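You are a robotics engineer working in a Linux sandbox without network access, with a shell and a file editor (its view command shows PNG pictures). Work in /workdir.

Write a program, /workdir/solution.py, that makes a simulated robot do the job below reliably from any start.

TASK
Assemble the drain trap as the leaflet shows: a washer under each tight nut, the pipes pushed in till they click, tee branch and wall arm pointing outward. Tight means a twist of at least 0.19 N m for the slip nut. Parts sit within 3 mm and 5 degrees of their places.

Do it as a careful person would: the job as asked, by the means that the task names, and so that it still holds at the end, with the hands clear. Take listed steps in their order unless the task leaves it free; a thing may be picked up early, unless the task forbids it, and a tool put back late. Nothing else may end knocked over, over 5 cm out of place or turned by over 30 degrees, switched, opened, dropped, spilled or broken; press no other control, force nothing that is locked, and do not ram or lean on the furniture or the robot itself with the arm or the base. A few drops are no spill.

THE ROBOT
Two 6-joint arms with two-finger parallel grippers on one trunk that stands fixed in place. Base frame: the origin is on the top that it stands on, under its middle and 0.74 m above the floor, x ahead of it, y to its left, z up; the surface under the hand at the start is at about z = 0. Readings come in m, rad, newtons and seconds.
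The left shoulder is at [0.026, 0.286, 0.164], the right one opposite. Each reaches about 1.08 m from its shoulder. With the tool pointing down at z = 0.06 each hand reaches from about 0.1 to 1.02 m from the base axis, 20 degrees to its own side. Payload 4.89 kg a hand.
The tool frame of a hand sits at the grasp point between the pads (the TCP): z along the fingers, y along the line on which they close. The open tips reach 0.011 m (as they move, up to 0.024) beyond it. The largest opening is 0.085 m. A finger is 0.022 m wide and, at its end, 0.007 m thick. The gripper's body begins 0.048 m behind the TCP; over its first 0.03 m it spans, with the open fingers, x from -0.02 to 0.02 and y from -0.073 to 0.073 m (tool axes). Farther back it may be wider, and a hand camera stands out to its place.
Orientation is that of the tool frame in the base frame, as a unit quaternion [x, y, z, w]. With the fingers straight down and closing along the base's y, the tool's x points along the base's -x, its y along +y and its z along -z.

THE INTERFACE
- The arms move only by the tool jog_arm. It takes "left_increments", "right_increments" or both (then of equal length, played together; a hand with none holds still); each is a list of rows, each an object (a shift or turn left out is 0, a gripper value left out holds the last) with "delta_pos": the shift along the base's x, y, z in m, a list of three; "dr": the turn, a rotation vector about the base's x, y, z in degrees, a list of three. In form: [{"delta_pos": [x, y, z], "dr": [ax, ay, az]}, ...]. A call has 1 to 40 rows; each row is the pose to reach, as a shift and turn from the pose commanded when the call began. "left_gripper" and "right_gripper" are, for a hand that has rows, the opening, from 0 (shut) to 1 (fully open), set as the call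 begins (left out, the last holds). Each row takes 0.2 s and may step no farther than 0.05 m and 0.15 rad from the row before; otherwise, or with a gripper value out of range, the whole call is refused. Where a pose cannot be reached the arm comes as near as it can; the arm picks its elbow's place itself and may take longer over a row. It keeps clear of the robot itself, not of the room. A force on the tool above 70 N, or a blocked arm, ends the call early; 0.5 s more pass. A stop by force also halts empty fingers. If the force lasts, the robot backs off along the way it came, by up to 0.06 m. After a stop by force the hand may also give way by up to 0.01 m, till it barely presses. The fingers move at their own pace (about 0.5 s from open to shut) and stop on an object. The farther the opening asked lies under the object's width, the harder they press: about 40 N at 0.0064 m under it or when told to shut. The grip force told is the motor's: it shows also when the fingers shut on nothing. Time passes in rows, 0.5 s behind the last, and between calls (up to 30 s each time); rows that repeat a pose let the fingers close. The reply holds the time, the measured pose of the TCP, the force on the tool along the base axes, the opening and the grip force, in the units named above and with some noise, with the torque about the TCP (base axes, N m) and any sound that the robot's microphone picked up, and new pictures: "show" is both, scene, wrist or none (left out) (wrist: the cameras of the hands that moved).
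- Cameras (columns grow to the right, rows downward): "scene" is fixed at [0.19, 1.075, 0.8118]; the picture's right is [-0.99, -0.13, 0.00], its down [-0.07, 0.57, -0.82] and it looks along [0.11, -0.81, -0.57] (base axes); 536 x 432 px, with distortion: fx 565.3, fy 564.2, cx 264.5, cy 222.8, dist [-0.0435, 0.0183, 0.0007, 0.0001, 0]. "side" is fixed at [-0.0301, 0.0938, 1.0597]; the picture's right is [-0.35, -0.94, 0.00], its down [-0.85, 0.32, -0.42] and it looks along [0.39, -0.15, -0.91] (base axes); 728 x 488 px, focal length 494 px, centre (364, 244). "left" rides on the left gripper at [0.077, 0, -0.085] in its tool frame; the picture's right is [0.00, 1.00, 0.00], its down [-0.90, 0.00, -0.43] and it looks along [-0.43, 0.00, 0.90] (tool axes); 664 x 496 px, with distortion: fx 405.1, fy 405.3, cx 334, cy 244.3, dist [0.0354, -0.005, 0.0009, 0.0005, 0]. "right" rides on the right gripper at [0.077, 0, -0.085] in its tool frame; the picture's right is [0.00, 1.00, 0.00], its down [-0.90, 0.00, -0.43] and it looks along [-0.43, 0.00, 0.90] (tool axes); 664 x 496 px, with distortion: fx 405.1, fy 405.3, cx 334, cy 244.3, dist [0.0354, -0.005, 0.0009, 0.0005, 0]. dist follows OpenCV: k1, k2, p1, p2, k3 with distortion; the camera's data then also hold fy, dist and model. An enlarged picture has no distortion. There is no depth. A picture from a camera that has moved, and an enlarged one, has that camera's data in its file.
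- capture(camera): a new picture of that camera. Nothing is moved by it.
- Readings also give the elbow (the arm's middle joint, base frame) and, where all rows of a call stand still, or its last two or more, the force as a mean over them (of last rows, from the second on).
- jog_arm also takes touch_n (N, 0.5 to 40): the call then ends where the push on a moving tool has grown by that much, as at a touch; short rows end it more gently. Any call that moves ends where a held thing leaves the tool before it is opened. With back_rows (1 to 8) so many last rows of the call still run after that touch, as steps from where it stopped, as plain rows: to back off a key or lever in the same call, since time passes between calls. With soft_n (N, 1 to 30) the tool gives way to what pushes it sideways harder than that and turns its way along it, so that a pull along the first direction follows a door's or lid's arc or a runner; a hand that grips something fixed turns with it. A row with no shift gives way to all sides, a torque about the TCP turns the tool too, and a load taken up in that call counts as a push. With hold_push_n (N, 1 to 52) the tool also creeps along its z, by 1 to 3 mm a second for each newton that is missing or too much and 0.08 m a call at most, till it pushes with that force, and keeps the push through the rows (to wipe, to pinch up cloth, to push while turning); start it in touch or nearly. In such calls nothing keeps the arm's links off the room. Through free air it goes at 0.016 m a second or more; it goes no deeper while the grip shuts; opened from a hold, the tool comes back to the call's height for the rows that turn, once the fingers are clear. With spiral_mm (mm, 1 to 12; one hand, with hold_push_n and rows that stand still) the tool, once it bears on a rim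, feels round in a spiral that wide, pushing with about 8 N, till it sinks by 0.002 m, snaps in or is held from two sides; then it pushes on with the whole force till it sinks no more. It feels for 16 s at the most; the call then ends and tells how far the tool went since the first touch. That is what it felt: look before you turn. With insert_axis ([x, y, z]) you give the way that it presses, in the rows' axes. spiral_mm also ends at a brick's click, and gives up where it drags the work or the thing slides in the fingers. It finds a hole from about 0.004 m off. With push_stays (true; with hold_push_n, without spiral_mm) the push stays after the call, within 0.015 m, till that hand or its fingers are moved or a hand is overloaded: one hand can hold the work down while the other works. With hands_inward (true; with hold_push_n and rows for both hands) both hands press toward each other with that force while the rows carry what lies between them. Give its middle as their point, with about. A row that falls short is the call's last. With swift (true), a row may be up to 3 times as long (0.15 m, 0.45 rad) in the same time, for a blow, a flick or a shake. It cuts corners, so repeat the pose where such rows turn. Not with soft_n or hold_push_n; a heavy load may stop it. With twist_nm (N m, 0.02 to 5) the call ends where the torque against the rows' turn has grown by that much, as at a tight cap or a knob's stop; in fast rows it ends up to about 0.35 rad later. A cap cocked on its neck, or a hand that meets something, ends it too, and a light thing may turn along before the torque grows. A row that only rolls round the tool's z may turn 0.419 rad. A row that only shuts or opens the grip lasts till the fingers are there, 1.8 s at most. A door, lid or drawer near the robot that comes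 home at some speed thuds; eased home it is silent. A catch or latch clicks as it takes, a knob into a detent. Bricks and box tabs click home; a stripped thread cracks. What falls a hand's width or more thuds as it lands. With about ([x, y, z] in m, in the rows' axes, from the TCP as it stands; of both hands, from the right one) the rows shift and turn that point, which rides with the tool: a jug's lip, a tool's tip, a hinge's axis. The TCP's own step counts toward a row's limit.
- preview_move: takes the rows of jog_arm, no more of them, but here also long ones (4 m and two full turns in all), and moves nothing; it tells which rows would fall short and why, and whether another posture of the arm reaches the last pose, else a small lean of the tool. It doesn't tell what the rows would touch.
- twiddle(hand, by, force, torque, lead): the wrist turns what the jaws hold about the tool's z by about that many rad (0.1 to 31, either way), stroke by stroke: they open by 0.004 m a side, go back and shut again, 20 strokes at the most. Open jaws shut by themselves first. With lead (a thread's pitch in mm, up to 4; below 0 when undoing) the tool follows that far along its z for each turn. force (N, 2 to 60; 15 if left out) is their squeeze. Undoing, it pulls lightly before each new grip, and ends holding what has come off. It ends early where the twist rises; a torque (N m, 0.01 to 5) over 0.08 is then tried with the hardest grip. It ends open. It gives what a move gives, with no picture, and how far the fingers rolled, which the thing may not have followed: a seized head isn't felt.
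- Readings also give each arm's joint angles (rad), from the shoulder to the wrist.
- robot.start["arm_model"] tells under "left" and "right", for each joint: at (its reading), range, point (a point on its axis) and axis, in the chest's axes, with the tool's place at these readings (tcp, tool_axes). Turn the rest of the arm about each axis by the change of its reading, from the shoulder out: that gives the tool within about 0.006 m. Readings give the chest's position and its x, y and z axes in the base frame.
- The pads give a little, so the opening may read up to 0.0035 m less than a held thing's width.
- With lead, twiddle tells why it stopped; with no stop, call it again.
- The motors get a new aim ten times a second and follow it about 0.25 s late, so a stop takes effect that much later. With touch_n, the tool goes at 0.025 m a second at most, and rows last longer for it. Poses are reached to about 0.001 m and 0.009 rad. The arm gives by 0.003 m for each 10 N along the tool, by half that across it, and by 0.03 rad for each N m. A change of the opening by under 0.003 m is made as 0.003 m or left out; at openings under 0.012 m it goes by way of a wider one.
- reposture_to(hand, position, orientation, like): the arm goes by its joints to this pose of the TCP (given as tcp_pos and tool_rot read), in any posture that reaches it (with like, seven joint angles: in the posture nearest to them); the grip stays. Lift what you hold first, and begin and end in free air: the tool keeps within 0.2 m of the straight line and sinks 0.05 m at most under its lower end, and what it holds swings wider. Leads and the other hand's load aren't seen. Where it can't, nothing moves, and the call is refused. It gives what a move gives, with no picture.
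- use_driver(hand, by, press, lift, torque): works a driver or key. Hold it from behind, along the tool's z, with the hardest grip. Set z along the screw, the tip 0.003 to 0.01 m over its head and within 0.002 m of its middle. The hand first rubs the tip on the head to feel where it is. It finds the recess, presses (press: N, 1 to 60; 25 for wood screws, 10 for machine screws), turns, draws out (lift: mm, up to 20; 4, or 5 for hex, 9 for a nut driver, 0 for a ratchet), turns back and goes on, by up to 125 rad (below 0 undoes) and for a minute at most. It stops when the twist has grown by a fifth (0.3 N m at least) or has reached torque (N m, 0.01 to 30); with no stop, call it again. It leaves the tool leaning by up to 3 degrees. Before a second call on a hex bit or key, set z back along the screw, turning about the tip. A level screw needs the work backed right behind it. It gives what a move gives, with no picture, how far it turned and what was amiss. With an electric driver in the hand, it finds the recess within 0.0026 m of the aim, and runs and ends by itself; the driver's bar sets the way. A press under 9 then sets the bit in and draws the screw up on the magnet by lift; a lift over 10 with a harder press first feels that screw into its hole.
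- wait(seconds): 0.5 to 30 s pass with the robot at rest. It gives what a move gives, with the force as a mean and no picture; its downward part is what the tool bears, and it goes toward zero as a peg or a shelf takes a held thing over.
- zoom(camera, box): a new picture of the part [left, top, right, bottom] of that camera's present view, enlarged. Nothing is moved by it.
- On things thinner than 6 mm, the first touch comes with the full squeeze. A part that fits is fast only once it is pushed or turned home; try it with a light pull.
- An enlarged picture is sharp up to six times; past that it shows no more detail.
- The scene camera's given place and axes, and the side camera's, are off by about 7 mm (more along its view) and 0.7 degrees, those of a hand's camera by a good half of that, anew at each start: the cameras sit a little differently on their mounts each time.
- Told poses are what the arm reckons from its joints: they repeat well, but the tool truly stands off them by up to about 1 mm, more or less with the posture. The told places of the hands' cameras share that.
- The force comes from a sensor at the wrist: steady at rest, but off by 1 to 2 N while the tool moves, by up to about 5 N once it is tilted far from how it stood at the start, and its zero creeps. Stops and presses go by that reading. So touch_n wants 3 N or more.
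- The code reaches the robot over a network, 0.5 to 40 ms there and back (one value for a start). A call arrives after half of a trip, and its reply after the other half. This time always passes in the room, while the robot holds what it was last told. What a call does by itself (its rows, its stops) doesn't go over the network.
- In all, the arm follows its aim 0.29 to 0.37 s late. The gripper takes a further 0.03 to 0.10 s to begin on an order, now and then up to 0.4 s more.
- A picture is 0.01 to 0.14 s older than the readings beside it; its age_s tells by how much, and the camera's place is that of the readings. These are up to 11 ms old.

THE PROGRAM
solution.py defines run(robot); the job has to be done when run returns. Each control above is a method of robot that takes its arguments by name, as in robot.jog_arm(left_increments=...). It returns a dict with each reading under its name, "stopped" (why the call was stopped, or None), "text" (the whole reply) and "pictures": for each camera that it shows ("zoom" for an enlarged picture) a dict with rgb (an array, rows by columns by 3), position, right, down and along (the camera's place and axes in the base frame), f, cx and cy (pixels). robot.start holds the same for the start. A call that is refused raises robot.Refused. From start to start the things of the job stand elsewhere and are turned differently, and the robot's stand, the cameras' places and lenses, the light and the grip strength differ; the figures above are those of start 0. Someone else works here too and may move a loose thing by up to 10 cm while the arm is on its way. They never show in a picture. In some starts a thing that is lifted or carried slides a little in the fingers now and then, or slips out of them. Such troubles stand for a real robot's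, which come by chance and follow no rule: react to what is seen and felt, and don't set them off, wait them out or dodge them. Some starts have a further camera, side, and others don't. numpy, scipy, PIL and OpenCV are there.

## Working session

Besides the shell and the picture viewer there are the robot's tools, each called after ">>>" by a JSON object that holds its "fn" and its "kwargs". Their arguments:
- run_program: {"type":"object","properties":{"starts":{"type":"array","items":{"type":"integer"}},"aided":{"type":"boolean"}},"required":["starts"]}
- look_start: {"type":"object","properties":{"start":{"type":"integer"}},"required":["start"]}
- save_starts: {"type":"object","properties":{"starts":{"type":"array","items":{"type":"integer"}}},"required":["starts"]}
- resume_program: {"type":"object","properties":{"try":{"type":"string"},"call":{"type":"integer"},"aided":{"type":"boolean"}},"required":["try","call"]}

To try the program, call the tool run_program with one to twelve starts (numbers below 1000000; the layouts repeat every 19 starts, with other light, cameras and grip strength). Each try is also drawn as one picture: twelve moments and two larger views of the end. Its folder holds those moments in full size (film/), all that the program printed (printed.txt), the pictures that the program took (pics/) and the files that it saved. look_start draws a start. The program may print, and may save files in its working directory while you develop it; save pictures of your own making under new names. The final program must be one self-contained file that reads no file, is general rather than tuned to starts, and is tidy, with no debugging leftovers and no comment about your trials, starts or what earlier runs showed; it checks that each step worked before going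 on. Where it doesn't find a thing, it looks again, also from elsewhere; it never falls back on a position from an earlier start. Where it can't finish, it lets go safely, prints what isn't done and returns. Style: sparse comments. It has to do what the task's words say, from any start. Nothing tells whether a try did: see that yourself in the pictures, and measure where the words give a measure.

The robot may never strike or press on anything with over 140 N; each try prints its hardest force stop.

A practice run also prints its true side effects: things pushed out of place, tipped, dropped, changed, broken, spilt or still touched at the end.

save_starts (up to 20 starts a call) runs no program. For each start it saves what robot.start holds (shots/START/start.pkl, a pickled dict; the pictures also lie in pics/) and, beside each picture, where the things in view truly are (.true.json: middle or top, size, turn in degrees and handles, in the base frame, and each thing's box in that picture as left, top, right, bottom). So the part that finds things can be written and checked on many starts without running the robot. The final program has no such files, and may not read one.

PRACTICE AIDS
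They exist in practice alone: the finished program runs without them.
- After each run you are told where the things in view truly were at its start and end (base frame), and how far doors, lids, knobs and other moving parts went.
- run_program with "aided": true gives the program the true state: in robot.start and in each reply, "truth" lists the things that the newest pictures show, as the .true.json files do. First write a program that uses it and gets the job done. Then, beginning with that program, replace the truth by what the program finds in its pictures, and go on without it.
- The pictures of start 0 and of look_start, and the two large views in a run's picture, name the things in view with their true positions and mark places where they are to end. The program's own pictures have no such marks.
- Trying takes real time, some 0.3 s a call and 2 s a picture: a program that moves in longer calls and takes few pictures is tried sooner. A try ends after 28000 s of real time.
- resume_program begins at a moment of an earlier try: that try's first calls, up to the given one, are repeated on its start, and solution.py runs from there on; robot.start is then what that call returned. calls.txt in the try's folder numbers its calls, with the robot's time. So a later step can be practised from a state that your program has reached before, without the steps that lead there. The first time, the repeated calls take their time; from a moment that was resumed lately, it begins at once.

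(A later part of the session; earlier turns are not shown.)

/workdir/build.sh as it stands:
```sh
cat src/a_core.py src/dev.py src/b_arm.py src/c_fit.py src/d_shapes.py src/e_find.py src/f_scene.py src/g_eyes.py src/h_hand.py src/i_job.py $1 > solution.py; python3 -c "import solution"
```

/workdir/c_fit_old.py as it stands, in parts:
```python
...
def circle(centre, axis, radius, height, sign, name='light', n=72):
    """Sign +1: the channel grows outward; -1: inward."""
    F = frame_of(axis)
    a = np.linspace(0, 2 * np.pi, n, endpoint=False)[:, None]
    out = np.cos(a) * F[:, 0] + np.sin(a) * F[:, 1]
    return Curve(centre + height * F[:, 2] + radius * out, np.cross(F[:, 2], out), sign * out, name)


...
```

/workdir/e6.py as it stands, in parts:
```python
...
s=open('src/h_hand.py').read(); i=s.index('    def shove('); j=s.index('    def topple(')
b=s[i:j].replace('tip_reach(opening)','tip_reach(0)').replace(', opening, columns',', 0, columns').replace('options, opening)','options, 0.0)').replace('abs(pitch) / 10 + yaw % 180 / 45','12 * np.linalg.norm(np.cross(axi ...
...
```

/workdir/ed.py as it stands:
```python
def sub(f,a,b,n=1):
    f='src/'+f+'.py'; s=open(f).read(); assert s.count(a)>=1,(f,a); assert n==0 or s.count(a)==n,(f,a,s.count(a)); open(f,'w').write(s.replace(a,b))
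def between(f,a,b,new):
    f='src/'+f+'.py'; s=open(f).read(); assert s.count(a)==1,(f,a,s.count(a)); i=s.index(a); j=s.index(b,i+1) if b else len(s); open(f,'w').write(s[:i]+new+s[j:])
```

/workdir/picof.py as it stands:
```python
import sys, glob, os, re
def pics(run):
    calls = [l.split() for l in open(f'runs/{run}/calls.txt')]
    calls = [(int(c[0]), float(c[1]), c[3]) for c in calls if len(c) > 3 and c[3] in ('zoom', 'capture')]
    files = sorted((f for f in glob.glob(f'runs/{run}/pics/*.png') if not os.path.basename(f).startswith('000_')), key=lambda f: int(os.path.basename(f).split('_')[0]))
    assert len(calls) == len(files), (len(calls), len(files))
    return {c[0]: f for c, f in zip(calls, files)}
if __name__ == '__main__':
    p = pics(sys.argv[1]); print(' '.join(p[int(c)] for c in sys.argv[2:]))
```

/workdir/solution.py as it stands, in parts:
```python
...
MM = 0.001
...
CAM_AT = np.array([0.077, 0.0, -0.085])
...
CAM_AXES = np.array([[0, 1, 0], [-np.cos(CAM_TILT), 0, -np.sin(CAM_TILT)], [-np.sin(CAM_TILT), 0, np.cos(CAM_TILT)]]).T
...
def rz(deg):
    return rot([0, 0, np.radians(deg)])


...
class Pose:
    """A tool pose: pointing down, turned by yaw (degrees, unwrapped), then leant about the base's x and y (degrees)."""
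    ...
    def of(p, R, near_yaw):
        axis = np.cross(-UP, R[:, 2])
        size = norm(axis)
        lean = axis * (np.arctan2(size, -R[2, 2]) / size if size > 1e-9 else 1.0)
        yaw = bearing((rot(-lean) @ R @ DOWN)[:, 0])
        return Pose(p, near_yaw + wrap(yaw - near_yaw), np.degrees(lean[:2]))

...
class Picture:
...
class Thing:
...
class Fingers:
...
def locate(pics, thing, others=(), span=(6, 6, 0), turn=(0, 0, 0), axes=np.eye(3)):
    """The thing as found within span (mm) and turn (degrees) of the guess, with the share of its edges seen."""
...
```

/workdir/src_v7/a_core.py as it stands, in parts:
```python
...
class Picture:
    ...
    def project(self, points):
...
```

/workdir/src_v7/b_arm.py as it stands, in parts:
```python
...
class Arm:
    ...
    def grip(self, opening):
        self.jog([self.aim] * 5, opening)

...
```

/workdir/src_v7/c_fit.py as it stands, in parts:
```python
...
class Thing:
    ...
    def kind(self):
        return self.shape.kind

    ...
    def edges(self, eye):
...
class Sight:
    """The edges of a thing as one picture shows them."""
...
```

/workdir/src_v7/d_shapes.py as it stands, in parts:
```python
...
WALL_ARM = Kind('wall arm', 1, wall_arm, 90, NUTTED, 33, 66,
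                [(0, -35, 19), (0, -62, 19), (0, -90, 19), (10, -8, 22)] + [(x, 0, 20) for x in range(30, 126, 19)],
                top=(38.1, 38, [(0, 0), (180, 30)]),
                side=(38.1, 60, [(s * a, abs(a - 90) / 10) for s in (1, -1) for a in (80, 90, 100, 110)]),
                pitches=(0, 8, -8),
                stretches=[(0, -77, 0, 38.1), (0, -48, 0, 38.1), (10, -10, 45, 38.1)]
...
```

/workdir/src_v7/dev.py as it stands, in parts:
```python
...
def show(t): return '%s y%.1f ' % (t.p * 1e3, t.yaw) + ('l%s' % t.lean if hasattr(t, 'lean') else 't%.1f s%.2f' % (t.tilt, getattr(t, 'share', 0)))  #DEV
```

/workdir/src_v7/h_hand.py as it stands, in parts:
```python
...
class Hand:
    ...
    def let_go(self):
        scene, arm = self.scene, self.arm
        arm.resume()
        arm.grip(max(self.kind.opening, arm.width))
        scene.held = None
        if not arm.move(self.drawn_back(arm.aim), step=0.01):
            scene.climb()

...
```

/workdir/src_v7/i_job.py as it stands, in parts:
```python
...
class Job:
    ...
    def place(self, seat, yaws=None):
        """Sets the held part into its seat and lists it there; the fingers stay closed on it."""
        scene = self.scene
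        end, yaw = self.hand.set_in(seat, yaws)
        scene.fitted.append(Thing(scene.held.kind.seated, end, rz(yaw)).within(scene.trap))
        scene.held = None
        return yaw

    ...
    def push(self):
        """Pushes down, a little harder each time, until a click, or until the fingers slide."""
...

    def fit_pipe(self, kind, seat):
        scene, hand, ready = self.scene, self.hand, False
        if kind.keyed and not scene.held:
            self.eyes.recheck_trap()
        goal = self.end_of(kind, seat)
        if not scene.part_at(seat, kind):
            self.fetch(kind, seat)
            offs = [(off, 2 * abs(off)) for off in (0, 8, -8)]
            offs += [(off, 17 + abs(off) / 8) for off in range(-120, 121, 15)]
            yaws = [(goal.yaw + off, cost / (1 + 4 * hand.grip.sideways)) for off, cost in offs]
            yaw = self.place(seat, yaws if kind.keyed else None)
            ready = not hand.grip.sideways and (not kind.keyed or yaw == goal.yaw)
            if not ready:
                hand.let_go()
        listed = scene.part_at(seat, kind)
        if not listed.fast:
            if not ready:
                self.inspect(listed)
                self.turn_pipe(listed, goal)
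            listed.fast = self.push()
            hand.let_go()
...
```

View /workdir/runs/051_start207/film.png

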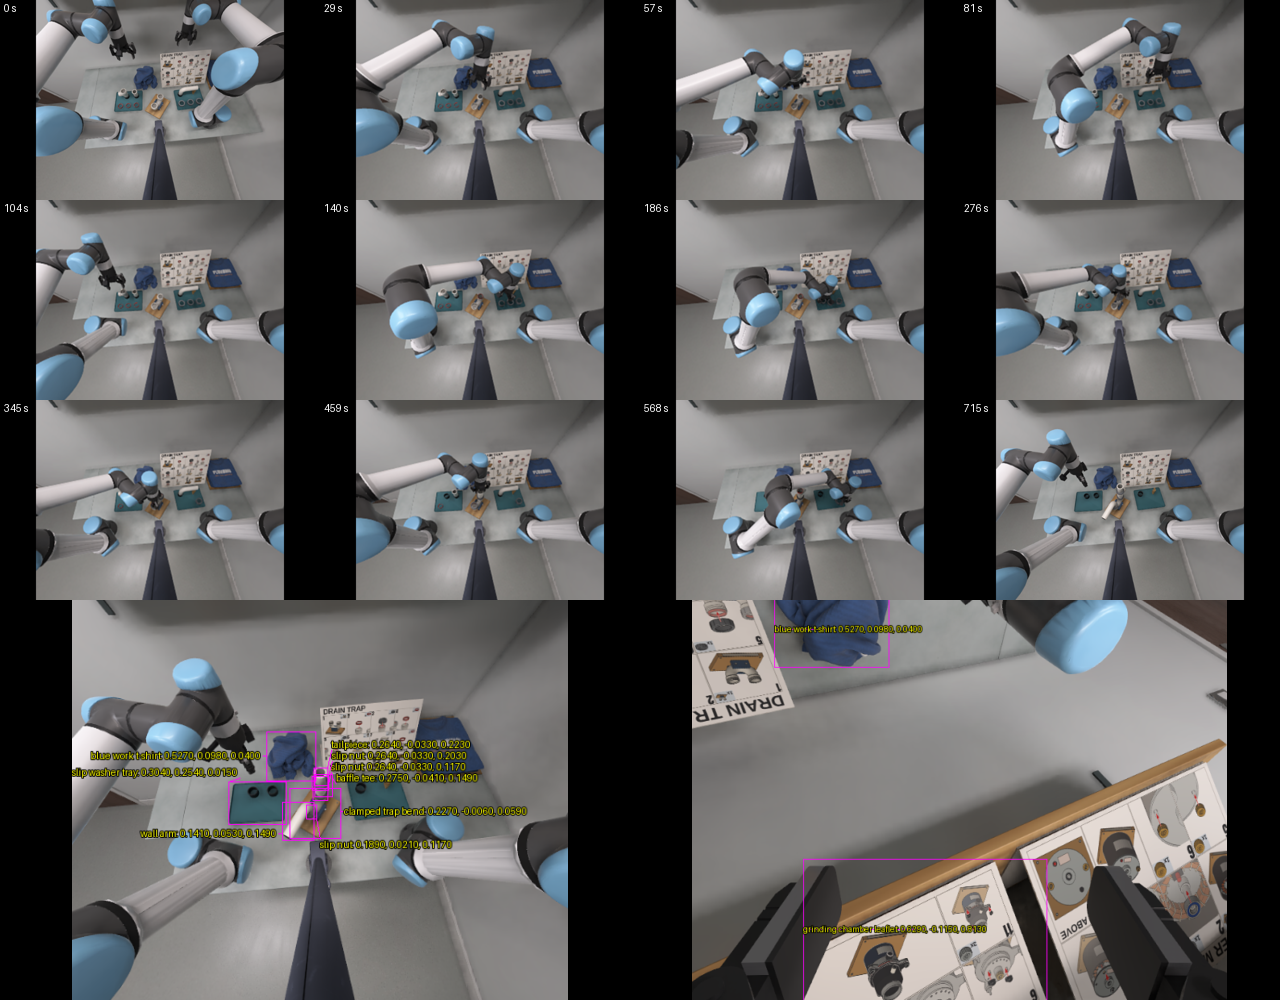

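```bash
cd /workdir && python3 picof.py 051_start207 263 266 269 276 277 279 293 307; cat mont.py; grep -n "class Picture" -A50 src/a_core.py src/c_fit.py | head -90; f=$(python3 picof.py 051_start207 279); cat ${f%.png}.json
```

```text
runs/051_start207/pics/299_left.png runs/051_start207/pics/302_zoom.png runs/051_start207/pics/305_zoom.png runs/051_start207/pics/313_zoom.png runs/051_start207/pics/314_zoom.png runs/051_start207/pics/316_zoom.png runs/051_start207/pics/331_zoom.png runs/051_start207/pics/346_zoom.png
import sys,cv2,numpy as np
def mont(files,out,cols=3,w=640):
    ims=[]
    for f in files:
        im=cv2.imread(f) if isinstance(f,str) else f
        h=int(w*0.75)
        s=min(w/im.shape[1],h/im.shape[0])
        im=cv2.resize(im,None,fx=s,fy=s,interpolation=cv2.INTER_AREA if s<1 else cv2.INTER_CUBIC)
        c=np.zeros((h,w,3),np.uint8); c[:min(h,im.shape[0]),:min(w,im.shape[1])]=im[:h,:w]
        if isinstance(f,str): cv2.putText(c,f[-34:],(4,14),0,0.45,(0,255,255),1)
        ims.append(c)
    while len(ims)%cols: ims.append(np.zeros_like(ims[0]))
    cv2.imwrite(out,np.vstack([np.hstack(ims[i:i+cols]) for i in range(0,len(ims),cols)]))
if __name__=='__main__':
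    mont(sys.argv[4:],sys.argv[1],int(sys.argv[2]),int(sys.argv[3]))
src/a_core.py:122:class Picture:
src/a_core.py-123-    def __init__(self, data, mount, fingers):
src/a_core.py-124-        self.fingers = fingers
src/a_core.py-125-        self.rgb = np.asarray(data['rgb'])
src/a_core.py-126-        self.h, self.w = self.rgb.shape[:2]
src/a_core.py-127-        self.f = np.array([data['f'], data.get('fy', data['f'])], float)
src/a_core.py-128-        self.c = np.array([data['cx'], data['cy']], float)
src/a_core.py-129-        self.dist = np.array(data['dist'], float) if 'dist' in data else None
src/a_core.py-130-        self.told_p = np.array(data['position'], float)
src/a_core.py-131-        u, _, vt = np.linalg.svd(np.array([data['right'], data['down'], data['along']], float).T)
src/a_core.py-132-        self.told_R = u @ vt
src/a_core.py-133-        self.correct(mount)
src/a_core.py-134-        self.channels = None
src/a_core.py-135-
src/a_core.py-136-    def correct(self, mount):
src/a_core.py-137-        self.p = self.told_p + self.told_R @ mount[:3]
src/a_core.py-138-        self.R = self.told_R @ rot(mount[3:])
src/a_core.py-139-
src/a_core.py-140-    def project(self, points):
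src/a_core.py-141-        d = (np.asarray(points) - self.p) @ self.R
src/a_core.py-142-        n = d[..., :2] / np.maximum(d[..., 2:], 1e-3)
src/a_core.py-143-        if self.dist is not None:
src/a_core.py-144-            k1, k2, p1, p2, k3 = self.dist
src/a_core.py-145-            x, y = np.clip(n[..., 0], -1.6, 1.6), np.clip(n[..., 1], -1.6, 1.6)
src/a_core.py-146-            r2 = x * x + y * y
src/a_core.py-147-            k = 1 + r2 * (k1 + r2 * (k2 + r2 * k3))
src/a_core.py-148-            n = np.stack([x * k + 2 * p1 * x * y + p2 * (r2 + 2 * x * x),
src/a_core.py-149-                          y * k + p1 * (r2 + 2 * y * y) + 2 * p2 * x * y], -1)
src/a_core.py-150-        return n * self.f + self.c
src/a_core.py-151-
src/a_core.py-152-    def scale(self, point):
src/a_core.py-153-        return self.f[0] / max((np.asarray(point) - self.p) @ self.R[:, 2], 1e-3)
src/a_core.py-154-
src/a_core.py-155-    def inside(self, uv, margin=2):
src/a_core.py-156-        return ((uv[..., 0] >= margin) & (uv[..., 0] < self.w - margin)
src/a_core.py-157-                & (uv[..., 1] >= margin) & (uv[..., 1] < self.h - margin))
src/a_core.py-158-
src/a_core.py-159-    def shows(self, points, margin=2):
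src/a_core.py-160-        return self.inside(self.project(points), margin) & ~self.fingers.hides(self.p, points)
{"position": [0.254, -0.0258, 0.2978], "right": [-0.5851, -0.811, 0.0003], "down": [-0.7164, 0.517, 0.4685], "along": [-0.3802, 0.2738, -0.8835], "f": 441.8, "cx": 336.9, "cy": 227.4, "age_s": 0.019}
```

```bash
cd /workdir && cp solution.py final_v1.py && python3 mont.py m.png 3 520 $(python3 picof.py 051_start207 263 269 276 277 279 293) && bash build.sh
```

```text
(no output)
```

View /workdir/m.png

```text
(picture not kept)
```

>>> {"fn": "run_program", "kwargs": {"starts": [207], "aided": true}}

```text
start 207: the program ran to its end; ended at 727 s after 399 calls; force stops 0; side effects: none; picture: runs/052_start207/film.png
truly, at the start (base frame, m): clamped trap bend middle [0.227, -0.007, 0.059], turned 144.0 degrees; slip washer middle [0.259, 0.328, 0.009], turned -92.0 degrees; slip washer middle [0.256, 0.256, 0.009], turned -92.0 degrees; slip washer middle [0.254, 0.184, 0.009], turned -92.0 degrees; slip nut middle [0.227, -0.218, 0.014], turned -88.0 degrees; slip nut middle [0.231, -0.297, 0.014], turned -88.0 degrees; baffle tee middle [0.35, 0.286, 0.059], turned -92.0 degrees; wall arm middle [0.324, -0.281, 0.059], turned -88.0 degrees; slip nut middle [0.234, -0.376, 0.014], turned -88.0 degrees; tailpiece middle [0.347, 0.182, 0.047], turned -92.0 degrees; drain trap leaflet middle [0.514, -0.271, 0.133], turned -89.0 degrees; blue work t-shirt middle [0.527, 0.098, 0.04], its own corners (two of the hem, then the upper outer ends) [[0.41, 0.108, 0.002], [0.538, 0.117, 0.002], [0.426, -0.006, 0.002], [0.454, 0.169, 0.001]], the middle of its top edge [0.661, 0.074, 0.005], 13% lying open; slip washer tray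 middle [0.304, 0.254, 0.015], turned -92.0 degrees; slip nut tray middle [0.275, -0.295, 0.038], turned -88.0 degrees
truly, at the end (base frame, m): clamped trap bend middle [0.226, -0.006, 0.059], turned 144.0 degrees; slip washer middle [0.264, -0.033, 0.206], turned -131.0 degrees; slip washer middle [0.19, 0.021, 0.12], turned -112.0 degrees; slip washer middle [0.264, -0.033, 0.12], turned -93.0 degrees; slip nut middle [0.263, -0.033, 0.117], turned -96.0 degrees; slip nut middle [0.189, 0.022, 0.117], turned -100.0 degrees; baffle tee middle [0.274, -0.041, 0.149], turned 144.0 degrees; wall arm middle [0.142, 0.056, 0.149], turned 144.0 degrees; slip nut middle [0.263, -0.033, 0.203], turned -114.0 degrees; tailpiece middle [0.263, -0.033, 0.223], turned -83.0 degrees; slip washer tray middle [0.304, 0.254, 0.015], turned -92.0 degrees; blue work t-shirt middle [0.527, 0.098, 0.04], its own corners (two of the hem, then the upper outer ends) [[0.41, 0.108, 0.002], [0.538, 0.117, 0.002], [0.426, -0.006, 0.002], [0.454, 0.169, 0.001]], the middle of its top edge [0.661, 0.074, 0.005], 13% lying open; grinding chamber leaflet middle [0.629, -0.115, 0.813], turned -90.0 degrees
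```

```bash
cd /workdir && sed -n '/^== tee/,/^== washer on the tee/p' runs/052_start207/log.txt | cut -c1-170; grep -E "^trap|^calib|TROUBLE|  ! " runs/052_start207/log.txt | cut -c1-170
```

```text
== tee t411 real 249
 board [226.3  -5.5 118.7] y143.7 t0.0 s0.75
take tee [350.7 271.9 156.3] y-47.4 l[0.3 0.1] part [349.8 273.  115.2] y87.8 t0.0 s0.87
take tee [350.1 273.  115. ] y-47.4 l[-0.2 -0.3] part [350.  273.1 114.8] y87.8 t0.0 s0.90
 closed [350.1 273.  115.2] y-47.4 l[-0.2 -0.3] 48.300000000000004 [0.1 0.3 2.8] 34.7
 seat [206.4 -42.6 260.5] y-171.1 l[-0.1  0.3] [263.7 -33.  117.9] y0.0 t0.0 s0.85 change [-0.2  0.7 -0.8]
 held [205.7 -41.3 259.7] y-35.6 t0.2 s0.82 change [-0.7 -1.4  0.4]
 held [263.5 -32.9 251.3] y-36.2 t0.2 s0.81 change [-0.3 -0.1 -0.3]
  gap [0.3 0.2 2.3] [0.2 1.  1.6] True
  push [265.  -34.1 206.6] [0.1 1.  3.5]
  push [265.1 -34.4 206.6] [-0.   2.4  8.8]
  push [265.2 -34.4 206.5] [-0.3  2.3 11.2]
  push [265.3 -34.4 206.4] [-0.9  2.8 15.9]
  push [265.4 -34.5 206.4] [-1.2  3.1 18.3]
  ! t454 snap |  [265.1 -33.7 205.4] y-171.6 l[0.1 0.4]
  push [265.1 -33.7 205.4] [-2.7  7.3 21. ]
 placed [263.8 -32.5 205.1] y-36.2 t0.3 s0.86 off [0.  0.5 1.2]
== room for the wall arm t460 real 283
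== wall arm t460 real 283
 board [226.6  -6.  118.7] y143.7 t0.0 s0.81
take wall arm [ 321.2 -223.7  158.3] y-87.6 l[ 0. -0.] part [ 321.7 -222.1   95.5] y-87.7 t0.0 s0.99
take wall arm [ 321.9 -222.3   80.5] y-87.6 l[ 0. -0.] part [ 321.1 -222.4   95.5] y-87.8 t0.0 s0.63
 closed [ 321.9 -222.3   80.7] y-87.6 l[ 0. -0.] 38.0 [0.8 0.3 1.7] 35.1
 seat [142.6  54.5 224.4] y-215.6 l[ 0.4 -0.1] [189.6  21.3 118.5] y0.0 t0.0 s0.75 change [ 0.1  1.  -0.1]
 held [139.5  57.2 238.9] y144.1 t1.2 s0.66 change [-4.  -0.5  0.4]
 held [189.7  21.7 231.5] y144.0 t0.3 s0.76 change [-0.3 -0.4 -0.1]
  gap [-0.6  0.7  3.8] [0.1 0.4 0.1] True
  push [191.8  18.6 173.2] [-2.5  4.4  2.9]
  push [191.7  18.6 172.7] [-4.   6.4  5.9]
  push [191.5  19.3 172. ] [-4.   7.7  8.5]
  push [191.5  19.3 171.9] [-4.3  7.7 12. ]
  push [191.5  19.3 171.8] [-4.6  8.2 14.8]
  push [191.6  19.2 171.7] [-5.2  9.  19.9]
  ! t505 snap |  [191.4  19.6 170.8] y-215.8 l[0.9 1.3]
  push [191.4  19.6 170.8] [-6.6 10.9 21.5]
 placed [189.7  21.5 183.8] y144.1 t0.1 s0.93 off [ 0.2  0.1 -0.8]
== washer on the tee t511 real 312
calibrated [ 0.4  2.2 -1.1] [0.13, 0.28, -0.18] [226.7  -6.7 118.7] y144.0 t0.0 s0.00 share 0.78
trap [226.7  -6.7 118.7] y144.0 t0.0 s0.00
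TROUBLE t144 the slip nut is not to be found
  ! t454 snap |  [265.1 -33.7 205.4] y-171.6 l[0.1 0.4]
  ! t505 snap |  [191.4  19.6 170.8] y-215.8 l[0.9 1.3]
  ! t718 snap |  [264.1 -33.3 288.6] y-70.0 l[-0.2 -0. ]
```

```bash
cd /workdir && cat > y1.py <<'E'
import json, sys, numpy as np
from PIL import Image
from solution import *
from picof import pics
mount = np.append(np.array([0.4, 2.2, -1.1]) * MM, np.radians([0.13, 0.28, -0.18]))
def load(f, width):
    d = json.load(open(f[:-4] + '.json')); d['rgb'] = np.array(Image.open(f).convert('RGB'))
    R = np.array([d['right'], d['down'], d['along']]).T @ CAM_AXES.T
    u, _, vt = np.linalg.svd(R); R = u @ vt
    pose = Pose.of(np.array(d['position']) - R @ CAM_AT, R, -215)
    return Picture(d, mount, Fingers(pose, width)), pose
P = pics('051_start207')
for call, shape, p, w in ((277, WALL_ARM.free, (139.5, 57.2, 238.9), .038), (279, WALL_ARM.free, (189.7, 21.7, 231.5), .038), (293, WALL_ARM.seated, (189.7, 21.5, 183.8), WALL_ARM.opening)):
    pic, pose = load(P[call], w)
    for y0 in (144, 147):
        t = locate([pic], Thing(shape, np.array(p) * MM, rz(y0)), (), (6, 6, 6), (3, 3, 3))
        print(call, show(pose), show(t))
E
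python3 y1.py; grep -n "WALL_ARM = " -B2 -A12 src/d_shapes.py; for f in runs/03[0-4]_*/log.txt; do echo -n "$f "; grep -E "^trap" $f | cut -c24-34 | tr '\n' ' '; sed -n '/^== wall arm/,/^== washer on the tee/p' $f | grep -E "held|snap|placed" | tail -3 | grep -oE " y-?[0-9.]+ (t[0-9.]+|l\[.*\])" | tr '\n' ' '; sed -n '/^== wall arm/,/^== washer on the tee/p' $f | grep push | tail -1 | grep -oE "\[[^]]*\]$"; done
```

```text
277 [142.4  55.2 226. ] y-215.7 l[ 0.5 -0.1] [143.3  56.3 239.4] y144.0 t2.1 s0.71
277 [142.4  55.2 226. ] y-215.7 l[ 0.5 -0.1] [143.4  56.3 239.4] y147.0 t2.2 s0.72
279 [188.5  21.4 216.3] y-215.8 l[1.5 2.1] [188.6  20.5 231.9] y144.0 t0.4 s0.69
279 [188.5  21.4 216.3] y-215.8 l[1.5 2.1] [188.6  20.5 231.8] y147.0 t0.4 s0.68
293 [191.7  18.3 229.1] y-215.7 l[2.  1.9] [191.1  20.  184.4] y146.7 t1.1 s0.77
293 [191.7  18.3 229.1] y-215.7 l[2.  1.9] [189.8  21.1 183.8] y146.9 t0.3 s0.92
113-           side=(48.5, 22, ALL_ROUND), pitches=(0, 8, 16, 24),
114-           stretches=[(0, -13, 0, 50), (0, -46, 0, 45.1), (0, -84, 0, 38.1), (0, -97, 0, 38.1), (42, -46.5, 90, 43)])
115:WALL_ARM = Kind('wall arm', 1, wall_arm, 90, NUTTED, 33, 66,
116-                [(0, -35, 19), (0, -62, 19), (0, -90, 19), (10, -8, 22)] + [(x, 0, 20) for x in range(30, 126, 19)],
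117-                top=(38.1, 38, [(0, 0), (180, 30)]),
118-                side=(38.1, 60, [(s * a, abs(a - 90) / 10) for s in (1, -1) for a in (80, 90, 100, 110)]),
119-                pitches=(0, 8, -8),
120-                stretches=[(0, -77, 0, 38.1), (0, -48, 0, 38.1), (10, -10, 45, 38.1)]
121-                + [(x, 0, 90, 38.1) for x in (48, 73, 98, 122)])
122-TAILPIECE = Kind('tailpiece', 1, tailpiece, 85, NUTTED, 33, 61, [(0, 0, 23), (0, -28, 19), (0, -56, 19), (0, -85, 19)],
123-                 top=(45, 16, ALL_ROUND), side=(38.1, 48, ALL_ROUND), pitches=(0, 8, 16, 24, 32),
124-                 stretches=[(0, z, 0, 38.1) for z in (-22, -47, -72)])
125-KINDS = (WASHER, NUT, WALL_ARM, TEE, TAILPIECE)
runs/030_start100/log.txt ] y-90.5 t0  y-90.5 t0.2  y-90.3 l[-0.2 -0.2]  y-90.8 t0.1 [-3.   4.9 23.4]
runs/030_start101/log.txt ] y94.3 t0.  y94.3 t0.2  y93.8 l[4.1 0.4]  y94.2 t0.7 [-4.1  1.5 22.4]
runs/030_start102/log.txt ] y49.0 t0.  y48.0 t0.4  y-69.6 l[-0.1 -0.1]  y47.9 t0.2 [-1.4  4.8 20.6]
runs/030_start103/log.txt ] y-139.7 t  y-141.1 t0.4  y-141.0 l[-1.3  1.7]  y-141.0 t0.6 [ 3.6  9.2 20.1]
runs/031_start1/log.txt ] y83.8 t0.  y83.8 t0.3  y83.5 l[-6.5  0.8]  y83.7 t0.4 [-4.2  3.6 23. ]
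runs/031_start12/log.txt ] y60.0 t0.  y60.0 t0.4  y60.0 l[ 0.3 -0.6]  y61.3 t0.9 [-7.  -3.8 20.7]
runs/031_start5/log.txt ] y-90.3 t0  y-90.4 t0.7  y-90.4 l[ 0.2 -0.1]  y-90.2 t0.3 [-2.4 11.3 21.9]
runs/031_start7/log.txt ] y48.8 t0.  y48.8 t0.4  y48.7 l[0.1 0. ]  y49.0 t0.7 [-5.6  5.2 24.3]
runs/032_start11/log.txt ] y69.2 t0.  y67.1 t0.3  y68.1 l[-0.2  0. ]  y68.2 t0.0 [-5.   6.9 22. ]
runs/032_start2/log.txt ] y80.5 t0.  y156.5 t0.6  y-99.4 l[-0.  -0.2]  y80.3 t0.1 [-0.1  8.9 21.5]
runs/032_start6/log.txt ] y93.9 t0. runs/032_start9/log.txt ] y166.8 t0  y167.2 t0.8  y-193.8 l[ 0.1 -0. ]  y165.9 t0.5 [-1.9  7.6 21.7]
runs/033_start104/log.txt ] y166.7 t0  y166.4 t0.3  y-193.6 l[-0.1  0.4]  y165.9 t0.4 [-3.6  4.7 23.6]
runs/033_start105/log.txt ] y174.9 t0 runs/033_start106/log.txt ] y69.5 t0. runs/033_start107/log.txt ] y60.4 t0.  y58.9 t0.4  y58.7 l[ 0.2 -0.9]  y59.3 t0.3 [-3.8  4.  23.1]
runs/033_start108/log.txt ] y-13.0 t0 runs/033_start109/log.txt ] y-98.9 t0 runs/033_start110/log.txt ] y159.0 t0 runs/033_start111/log.txt 8.4] y0.2 t runs/033_start112/log.txt ] y144.2 t0 runs/033_start113/log.txt ] y-81.5 t0  y-81.5 t0.1  y-81.5 l[-0.7 -0.1]  y-80.9 t0.2 [-2.2  4.1 22.5]
runs/033_start114/log.txt ] y-30.9 t0 runs/033_start115/log.txt ] y83.9 t0. runs/034_start124/log.txt ] y174.9 t0  y-156.7 t0.9  y-185.0 l[0.1 0.1]  y175.1 t0.2 [-5.   2.6 20.7]
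runs/034_start125/log.txt ] y69.5 t0.  y69.7 t0.6  y69.6 l[ 0.3 -0.1]  y69.7 t0.2 [-3.   1.4 23.1]
runs/034_start127/log.txt ] y-13.5 t0  y-13.6 t0.0  y-13.4 l[-0.6 -1.2]  y-13.1 t0.2 [-0.3  0.6 19.9]
runs/034_start128/log.txt ] y-98.6 t0  y-98.5 t0.3  y-98.8 l[-0.2  0. ]  y-98.5 t0.4 [-1.2  6.2 23.6]
runs/034_start129/log.txt ] y159.0 t0  y159.1 t0.4  y-201.1 l[1.5 3.5]  y158.9 t0.9 [-0.7  3.4 24.5]
runs/034_start130/log.txt 8.1] y0.1 t  y0.2 t0.4  y0.5 l[ 0.  -1.3]  y0.6 t0.9 [-4.   5.7 21.8]
```

```bash
cd /workdir && grep -n "^class Sight" -A62 src/c_fit.py | head -120; grep -n "^class Fingers" -A32 src/*.py | cut -d- -f3- | head -50; grep -n "^def wall_arm" -A16 src/d_shapes.py
```

```text
198:class Sight:
199-    """The edges of a thing as one picture shows them."""
200-
201-    def __init__(self, pic, thing, others=()):
202-        self.pic = pic
203-        points, tangents, out = thing.edges(pic.p)
204-        use = (thing.shape.outline * np.sum((pic.p - points) * out, 1) >= 0) | ((pic.p - points) @ thing.axis < 0)
205-        for body in (thing, *others):
206-            use &= ~body.hides(pic.p, points)
207-        self.due = int(use.sum())
208-        self.use = use & pic.shows(points, 4)
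209-        self.points, self.polarity = points[self.use], thing.shape.polarity[self.use]
210-        self.uv = pic.project(self.points)
211-        self.along = pic.project(self.points + 1e-4 * tangents[self.use]) - self.uv
212-        self.along /= norm(self.along, axis=1, keepdims=True) + 1e-12
213-        normal = self.along[:, ::-1] * [1, -1]
214-        outward = pic.project(self.points + 1e-4 * out[self.use]) - self.uv
215-        self.normal = normal * np.sign(np.sum(normal * outward, 1))[:, None]
216-        self.scale = pic.scale(thing.p)
217-
218-    def scores(self, shifts, blur):
219-        """How well the edges match under each of the small shifts (m)."""
220-        if not len(self.uv):
221-            return np.zeros(len(shifts))
222-        image = channels(self.pic)
223-        gap = max(1.0, blur * self.scale)
224-        if gap > 1.5:
225-            image = cv2.GaussianBlur(image, (0, 0), 0.7 * gap)
226-        J = np.stack([self.pic.project(self.points + d) - self.uv for d in np.eye(3) * MM], 1) / MM
227-        uv = self.uv[:, None] + np.einsum('sk,nkj->nsj', shifts, J)
228-        change = sample(image, uv + gap * self.normal[:, None]) - sample(image, uv - gap * self.normal[:, None])
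229-        value = strength(change, self.polarity)
230-        return np.mean(np.sign(value) * np.sqrt(np.minimum(np.abs(value), 0.2)) * self.pic.inside(uv), 0)
231-
232-    def match(self, reach):
233-        """Finds, for each point, the best edge in the picture within reach (m)."""
234-        self.found, self.weight = self.uv, np.zeros(len(self.uv))
235-        if not len(self.uv):
236-            return self
237-        span = max(2.0, reach * self.scale)
238-        s = np.arange(-np.ceil(span) - 1.5, np.ceil(span) + 1.6, 0.5)
239-        lines = self.uv[:, None] + s[None, :, None] * self.normal[:, None]
240-        image = channels(self.pic)
241-        profile = np.mean([sample(image, lines + t * self.along[:, None]) for t in (-3, -1.5, 0, 1.5, 3)], 0)
242-        slope = strength(profile[:, 4:] - profile[:, :-4], self.polarity)
243-        s = s[2:-2]
244-        peak = (slope[:, 1:-1] >= slope[:, :-2]) & (slope[:, 1:-1] > slope[:, 2:])
245-        merit = np.where(peak, np.sqrt(np.clip(slope[:, 1:-1], 0, 0.25)), 0) * np.exp(-0.5 * (s[1:-1] / span) ** 2)
246-        i, k = np.arange(len(merit)), merit.argmax(1) + 1
247-        a, b, c = slope[i, k - 1], slope[i, k], slope[i, k + 1]
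248-        offset = s[k] + 0.25 * (a - c) / np.minimum(a - 2 * b + c, -1e-9)
249-        self.found = self.uv + np.clip(offset, -span, span)[:, None] * self.normal
250-        self.weight = np.clip((b - 0.012) / 0.06, 0, 1) * (merit.max(1) > 0)
251-        return self
252-
253-    def misses(self, thing):
254-        uv = self.pic.project(thing.edges(self.pic.p)[0][self.use])
255-        return np.sum((uv - self.found) * self.normal, 1) / self.scale
256-
257-
258-class Fit:
259-    """Fits the n numbers of model(x), which yields (picture, thing, things in the way), to the edges in the pictures.
260-    The numbers are scaled so that 1 is a likely size."""
src/c_fit.py:179:class Fingers:
    def __init__(self, pose, width):
        self.pose, self.width = pose, width

    def hides(self, eye, points):
        eye, points = self.pose.local(eye), self.pose.local(points)
        way = np.where(np.abs(points - eye) < 1e-9, 1e-9, points - eye)
        tip, y = tip_reach(self.width) + 1.5 * MM, self.width / 2 - 1.5 * MM
        hidden = np.zeros(points.shape[:-1], bool)
        for low, high in (((-0.0125, y, -0.06), (0.0125, y + 0.011, tip)),
                          ((-0.0125, y, -0.06), (0.0125, y + 0.022, tip - 0.018)),
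                          ((-0.02, y - 0.005, -0.08), (0.02, y + 0.036, tip - 0.045))):
            for side in ([1, 1, 1], [1, -1, 1]):
                a, b = (np.multiply(low, side) - eye) / way, (np.multiply(high, side) - eye) / way
                enter, leave = np.minimum(a, b).max(-1), np.maximum(a, b).min(-1)
                hidden |= (enter < leave) & (enter < 1)
        return hidden


class Sight:
    """The edges of a thing as one picture shows them."""

    def __init__(self, pic, thing, others=()):
        self.pic = pic
        points, tangents, out = thing.edges(pic.p)
        use = (thing.shape.outline * np.sum((pic.p - points) * out, 1) >= 0) | ((pic.p - points) @ thing.axis < 0)
        for body in (thing, *others):
            use &= ~body.hides(pic.p, points)
        self.due = int(use.sum())
        self.use = use & pic.shows(points, 4)
        self.points, self.polarity = points[self.use], thing.shape.polarity[self.use]
        self.uv = pic.project(self.points)
        self.along = pic.project(self.points + 1e-4 * tangents[self.use]) - self.uv
50:def wall_arm(state):
51-    a = np.radians(np.linspace(0, 90, 21))[:, None]
52-    bend = 35 * np.hstack([1 - np.cos(a), 0 * a, np.sin(a) - 1])
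53-    shape = Shape().flanks(bend, 19.1).pipe(19.1, (35, 0, 0), (135, 0, 0), 8 if state == FREE else 30)
54-    if state != FREE:
55-        shape.rim(19.1, 135, axis=vec(1, 0, 0))
56-    for i in range(0, 20, 4):
57-        shape.bulk(0, 19, bend[i], bend[i + 4])
58-    return spigot(shape, -35, -90, state)
59-
60-
61-def tailpiece(state):
62-    shape = Shape().rim(22.55, 0).rim(*((22.55, -3) if state == FALLEN else (16.9, 0)))
63-    return spigot(shape.bulk(0, 22.5, (0, 0, 0), (0, 0, -3)), -3, -85, state)
64-
65-
66-def board(shape):
```

```bash
cd /workdir && cat >> y1.py <<'E'
import cv2
ims = []
for call, shape, p, w in ((279, WALL_ARM.free, (188.6, 20.5, 231.9), .038), (293, WALL_ARM.seated, (189.8, 21.1, 183.8), WALL_ARM.opening)):
    pic, pose = load(P[call], w)
    im = cv2.resize(pic.rgb[..., ::-1].copy(), None, fx=1.3, fy=1.3, interpolation=cv2.INTER_CUBIC)
    for y0, col in ((144, (0, 255, 0)), (147, (0, 0, 255))):
        t = Thing(shape, np.array(p) * MM, rz(y0))
        pts = t.edges(pic.p)[0]; s = Sight(pic, t)
        for uv, u in zip(pic.project(pts), s.use):
            cv2.circle(im, tuple(int(round((v + .5) * 1.3 - .5)) for v in uv), 2 if u else 1, col if u else tuple(c // 2 for c in col), -1)
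    ims.append(im)
cv2.imwrite('m.png', np.hstack(ims))
E
python3 y1.py >/dev/null
```

```text
(no output)
```

View /workdir/m.png

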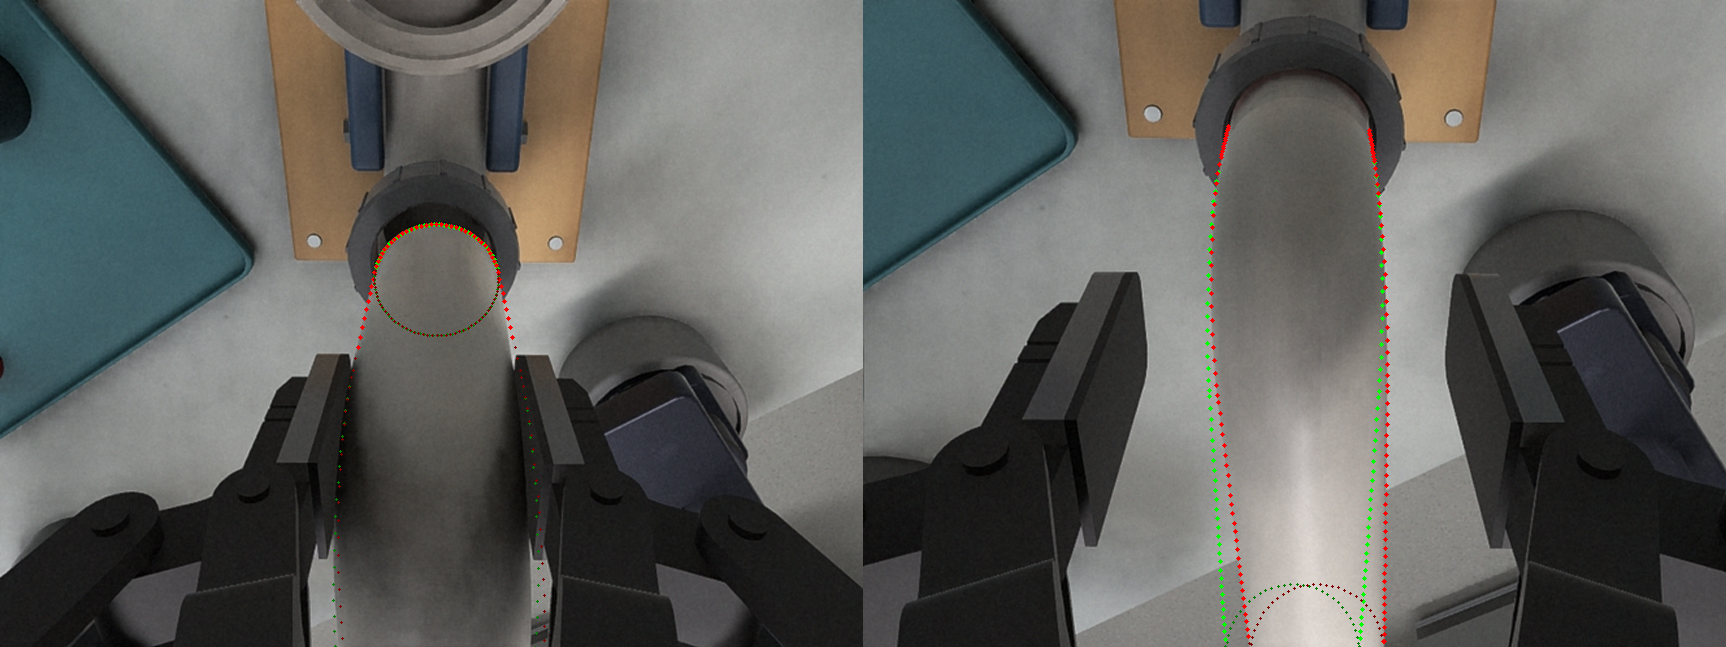

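```bash
cd /workdir && cat > x9.py <<'E'

def run(robot):
    st = robot.start
    print('pose', st['left_tcp_pos'], st['left_wrist_force'], st['left_torque'], st.get('heard'), st.get('stopped'), st['left_grip_width'])
    for t in robot.capture(camera='left').get('truth') or []:
        if t['name'] in ('wall arm', 'clamped trap bend'): print({k: v for k, v in t.items() if k not in ('box',)})
E
bash build.sh x9.py
```

```text
(no output)
```

>>> {"fn": "resume_program", "kwargs": {"try": "051_start207", "call": 282, "aided": true}}

```text
start 207: the program ran to its end; ended at 503 s after 1 calls; force stops 0; side effects: trap arm is still touched; picture: runs/053_start207/film.png
truly, at the start (base frame, m): clamped trap bend middle [0.227, -0.007, 0.059], turned 144.0 degrees; slip washer middle [0.259, 0.328, 0.009], turned -92.0 degrees; slip washer middle [0.256, 0.256, 0.009], turned -92.0 degrees; slip washer middle [0.254, 0.184, 0.009], turned -92.0 degrees; slip nut middle [0.227, -0.218, 0.014], turned -88.0 degrees; slip nut middle [0.231, -0.297, 0.014], turned -88.0 degrees; baffle tee middle [0.35, 0.286, 0.059], turned -92.0 degrees; wall arm middle [0.324, -0.281, 0.059], turned -88.0 degrees; slip nut middle [0.234, -0.376, 0.014], turned -88.0 degrees; tailpiece middle [0.347, 0.182, 0.047], turned -92.0 degrees; drain trap leaflet middle [0.514, -0.271, 0.133], turned -89.0 degrees; blue work t-shirt middle [0.527, 0.098, 0.04], its own corners (two of the hem, then the upper outer ends) [[0.41, 0.108, 0.002], [0.538, 0.117, 0.002], [0.426, -0.006, 0.002], [0.454, 0.169, 0.001]], the middle of its top edge [0.661, 0.074, 0.005], 13% lying open; slip washer tray middle [0.304, 0.254, 0.015], turned -92.0 degrees; slip nut tray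 middle [0.275, -0.295, 0.038], turned -88.0 degrees
truly, at the end (base frame, m): clamped trap bend middle [0.226, -0.006, 0.059], turned 144.0 degrees; slip washer middle [0.259, 0.328, 0.009], turned -92.0 degrees; slip washer middle [0.189, 0.021, 0.12], turned -111.0 degrees; slip washer middle [0.264, -0.033, 0.12], turned -92.0 degrees; slip nut middle [0.264, -0.033, 0.117], turned -166.0 degrees; slip nut middle [0.189, 0.021, 0.117], turned -102.0 degrees; baffle tee middle [0.275, -0.041, 0.149], turned 144.0 degrees; wall arm middle [0.14, 0.054, 0.151], turned 147.0 degrees; slip nut middle [0.234, -0.376, 0.014], turned -88.0 degrees; tailpiece middle [0.347, 0.182, 0.047], turned -92.0 degrees; slip washer tray middle [0.304, 0.254, 0.015], turned -92.0 degrees; slip nut tray middle [0.275, -0.295, 0.038], turned -88.0 degrees; blue work t-shirt middle [0.527, 0.098, 0.04], its own corners (two of the hem, then the upper outer ends) [[0.41, 0.108, 0.002], [0.538, 0.117, 0.002], [0.426, -0.006, 0.002], [0.454, 0.169, 0.001]], the middle of its top edge [0.661, 0.074, 0.005], 13% lying open; grinding chamber leaflet middle [0.629, -0.115, 0.813], turned -90.0 degrees; drain trap leaflet middle [0.514, -0.271, 0.133], turned -89.0 degrees
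pose [0.1902, 0.0204, 0.1738] [3.4, -1.6, 1.1] [-0.06, -0.01, -0.02] None stopped in row 14 (left hand): the force on the tool changed by as much as was asked; the commanded pose now lies on the row's line, as far along as the tool got 0.038
{'name': 'clamped trap bend', 'centre': [0.226, -0.006, 0.059], 'size': [0.19, 0.15, 0.118], 'yaw': 144.0, 'tilt': 0, 'foot_top_z': [0.0, 0.118]}
{'name': 'wall arm', 'centre': [0.14, 0.054, 0.151], 'size': [0.154, 0.038, 0.109], 'yaw': 147.0, 'tilt': 1, 'foot_top_z': [0.095, 0.207]}
```

>>> {"fn": "resume_program", "kwargs": {"try": "051_start207", "call": 288, "aided": true}}

```text
start 207: the program ran to its end; ended at 511 s after 1 calls; force stops 0; side effects: trap arm is still touched; picture: runs/054_start207/film.png
truly, at the start (base frame, m): clamped trap bend middle [0.227, -0.007, 0.059], turned 144.0 degrees; slip washer middle [0.259, 0.328, 0.009], turned -92.0 degrees; slip washer middle [0.256, 0.256, 0.009], turned -92.0 degrees; slip washer middle [0.254, 0.184, 0.009], turned -92.0 degrees; slip nut middle [0.227, -0.218, 0.014], turned -88.0 degrees; slip nut middle [0.231, -0.297, 0.014], turned -88.0 degrees; baffle tee middle [0.35, 0.286, 0.059], turned -92.0 degrees; wall arm middle [0.324, -0.281, 0.059], turned -88.0 degrees; slip nut middle [0.234, -0.376, 0.014], turned -88.0 degrees; tailpiece middle [0.347, 0.182, 0.047], turned -92.0 degrees; drain trap leaflet middle [0.514, -0.271, 0.133], turned -89.0 degrees; blue work t-shirt middle [0.527, 0.098, 0.04], its own corners (two of the hem, then the upper outer ends) [[0.41, 0.108, 0.002], [0.538, 0.117, 0.002], [0.426, -0.006, 0.002], [0.454, 0.169, 0.001]], the middle of its top edge [0.661, 0.074, 0.005], 13% lying open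; slip washer tray middle [0.304, 0.254, 0.015], turned -92.0 degrees; slip nut tray middle [0.275, -0.295, 0.038], turned -88.0 degrees
truly, at the end (base frame, m): clamped trap bend middle [0.226, -0.006, 0.059], turned 144.0 degrees; slip washer middle [0.259, 0.328, 0.009], turned -92.0 degrees; slip washer middle [0.189, 0.021, 0.12], turned -111.0 degrees; slip nut middle [0.264, -0.033, 0.117], turned -166.0 degrees; slip nut middle [0.189, 0.021, 0.117], turned -102.0 degrees; baffle tee middle [0.275, -0.041, 0.149], turned 144.0 degrees; wall arm middle [0.14, 0.053, 0.149], turned 147.0 degrees; slip nut middle [0.234, -0.376, 0.014], turned -88.0 degrees; tailpiece middle [0.347, 0.182, 0.047], turned -92.0 degrees; slip washer tray middle [0.304, 0.254, 0.015], turned -92.0 degrees; slip nut tray middle [0.275, -0.295, 0.038], turned -88.0 degrees; blue work t-shirt middle [0.527, 0.098, 0.04], its own corners (two of the hem, then the upper outer ends) [[0.41, 0.108, 0.002], [0.538, 0.117, 0.002], [0.426, -0.006, 0.002], [0.454, 0.169, 0.001]], the middle of its top edge [0.661, 0.074, 0.005], 13% lying open; grinding chamber leaflet middle [0.629, -0.115, 0.813], turned -90.0 degrees; drain trap leaflet middle [0.514, -0.271, 0.133], turned -89.0 degrees
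pose [0.1905, 0.0197, 0.1713] [3.7, -0.8, 17.9] [0.38, 0.02, -0.01] None None 0.038
{'name': 'clamped trap bend', 'centre': [0.226, -0.006, 0.059], 'size': [0.19, 0.15, 0.118], 'yaw': 144.0, 'tilt': 0, 'foot_top_z': [0.0, 0.118]}
{'name': 'wall arm', 'centre': [0.14, 0.053, 0.149], 'size': [0.154, 0.038, 0.109], 'yaw': 147.0, 'tilt': 0, 'foot_top_z': [0.094, 0.204]}
```

>>> {"fn": "resume_program", "kwargs": {"try": "051_start207", "call": 279, "aided": true}}

```text
start 207: the program ran to its end; ended at 495 s after 1 calls; force stops 0; side effects: trap arm is still touched; picture: runs/055_start207/film.png
truly, at the start (base frame, m): clamped trap bend middle [0.227, -0.007, 0.059], turned 144.0 degrees; slip washer middle [0.259, 0.328, 0.009], turned -92.0 degrees; slip washer middle [0.256, 0.256, 0.009], turned -92.0 degrees; slip washer middle [0.254, 0.184, 0.009], turned -92.0 degrees; slip nut middle [0.227, -0.218, 0.014], turned -88.0 degrees; slip nut middle [0.231, -0.297, 0.014], turned -88.0 degrees; baffle tee middle [0.35, 0.286, 0.059], turned -92.0 degrees; wall arm middle [0.324, -0.281, 0.059], turned -88.0 degrees; slip nut middle [0.234, -0.376, 0.014], turned -88.0 degrees; tailpiece middle [0.347, 0.182, 0.047], turned -92.0 degrees; drain trap leaflet middle [0.514, -0.271, 0.133], turned -89.0 degrees; blue work t-shirt middle [0.527, 0.098, 0.04], its own corners (two of the hem, then the upper outer ends) [[0.41, 0.108, 0.002], [0.538, 0.117, 0.002], [0.426, -0.006, 0.002], [0.454, 0.169, 0.001]], the middle of its top edge [0.661, 0.074, 0.005], 13% lying open; slip washer tray middle [0.304, 0.254, 0.015], turned -92.0 degrees; slip nut tray middle [0.275, -0.295, 0.038], turned -88.0 degrees
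truly, at the end (base frame, m): clamped trap bend middle [0.226, -0.006, 0.059], turned 144.0 degrees; slip washer middle [0.259, 0.328, 0.009], turned -92.0 degrees; slip washer middle [0.189, 0.021, 0.12], turned -111.0 degrees; slip washer middle [0.264, -0.033, 0.12], turned -92.0 degrees; slip nut middle [0.264, -0.033, 0.117], turned -166.0 degrees; slip nut middle [0.189, 0.021, 0.117], turned -102.0 degrees; baffle tee middle [0.275, -0.041, 0.149], turned 144.0 degrees; wall arm middle [0.139, 0.054, 0.191], turned 147.0 degrees; slip nut middle [0.234, -0.376, 0.014], turned -88.0 degrees; tailpiece middle [0.347, 0.182, 0.047], turned -92.0 degrees; slip washer tray middle [0.304, 0.254, 0.015], turned -92.0 degrees; grinding chamber leaflet middle [0.629, -0.115, 0.813], turned -90.0 degrees; slip nut tray middle [0.275, -0.295, 0.038], turned -88.0 degrees; blue work t-shirt middle [0.527, 0.098, 0.04], its own corners (two of the hem, then the upper outer ends) [[0.41, 0.108, 0.002], [0.538, 0.117, 0.002], [0.426, -0.006, 0.002], [0.454, 0.169, 0.001]], the middle of its top edge [0.661, 0.074, 0.005], 13% lying open
pose [0.1889, 0.0203, 0.216] [0.6, 0.3, 0.5] [-0.06, 0.06, 0.0] None None 0.038
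{'name': 'clamped trap bend', 'centre': [0.226, -0.006, 0.059], 'size': [0.19, 0.15, 0.118], 'yaw': 144.0, 'tilt': 0, 'foot_top_z': [0.0, 0.118]}
{'name': 'wall arm', 'centre': [0.139, 0.054, 0.191], 'size': [0.154, 0.038, 0.109], 'yaw': 147.0, 'tilt': 3, 'foot_top_z': [0.133, 0.249]}
```

```bash
cd /workdir && python3 - <<'E'
from ed import *
sub('i_job',"""            yaw = self.place(seat, yaws if kind.keyed else None)
            ready = not hand.grip.sideways and (not kind.keyed or yaw == goal.yaw)
""","""            self.place(seat, yaws if kind.keyed else None)
            ready = not (hand.grip.sideways or kind.keyed)
""")
sub('i_job',"""        scene.held = None
        return yaw
""","""        scene.held = None
""")
sub('i_job',"""    def fit_pipe(self, kind, seat):
""","""    def fit_pipe(self, kind, seat):
        \"\"\"A pipe with a branch may have turned in the fingers, so it is let go and looked at before the push.\"\"\"
""")
E
bash build.sh && python3 -c "import solution"
```

```text
(no output)
```

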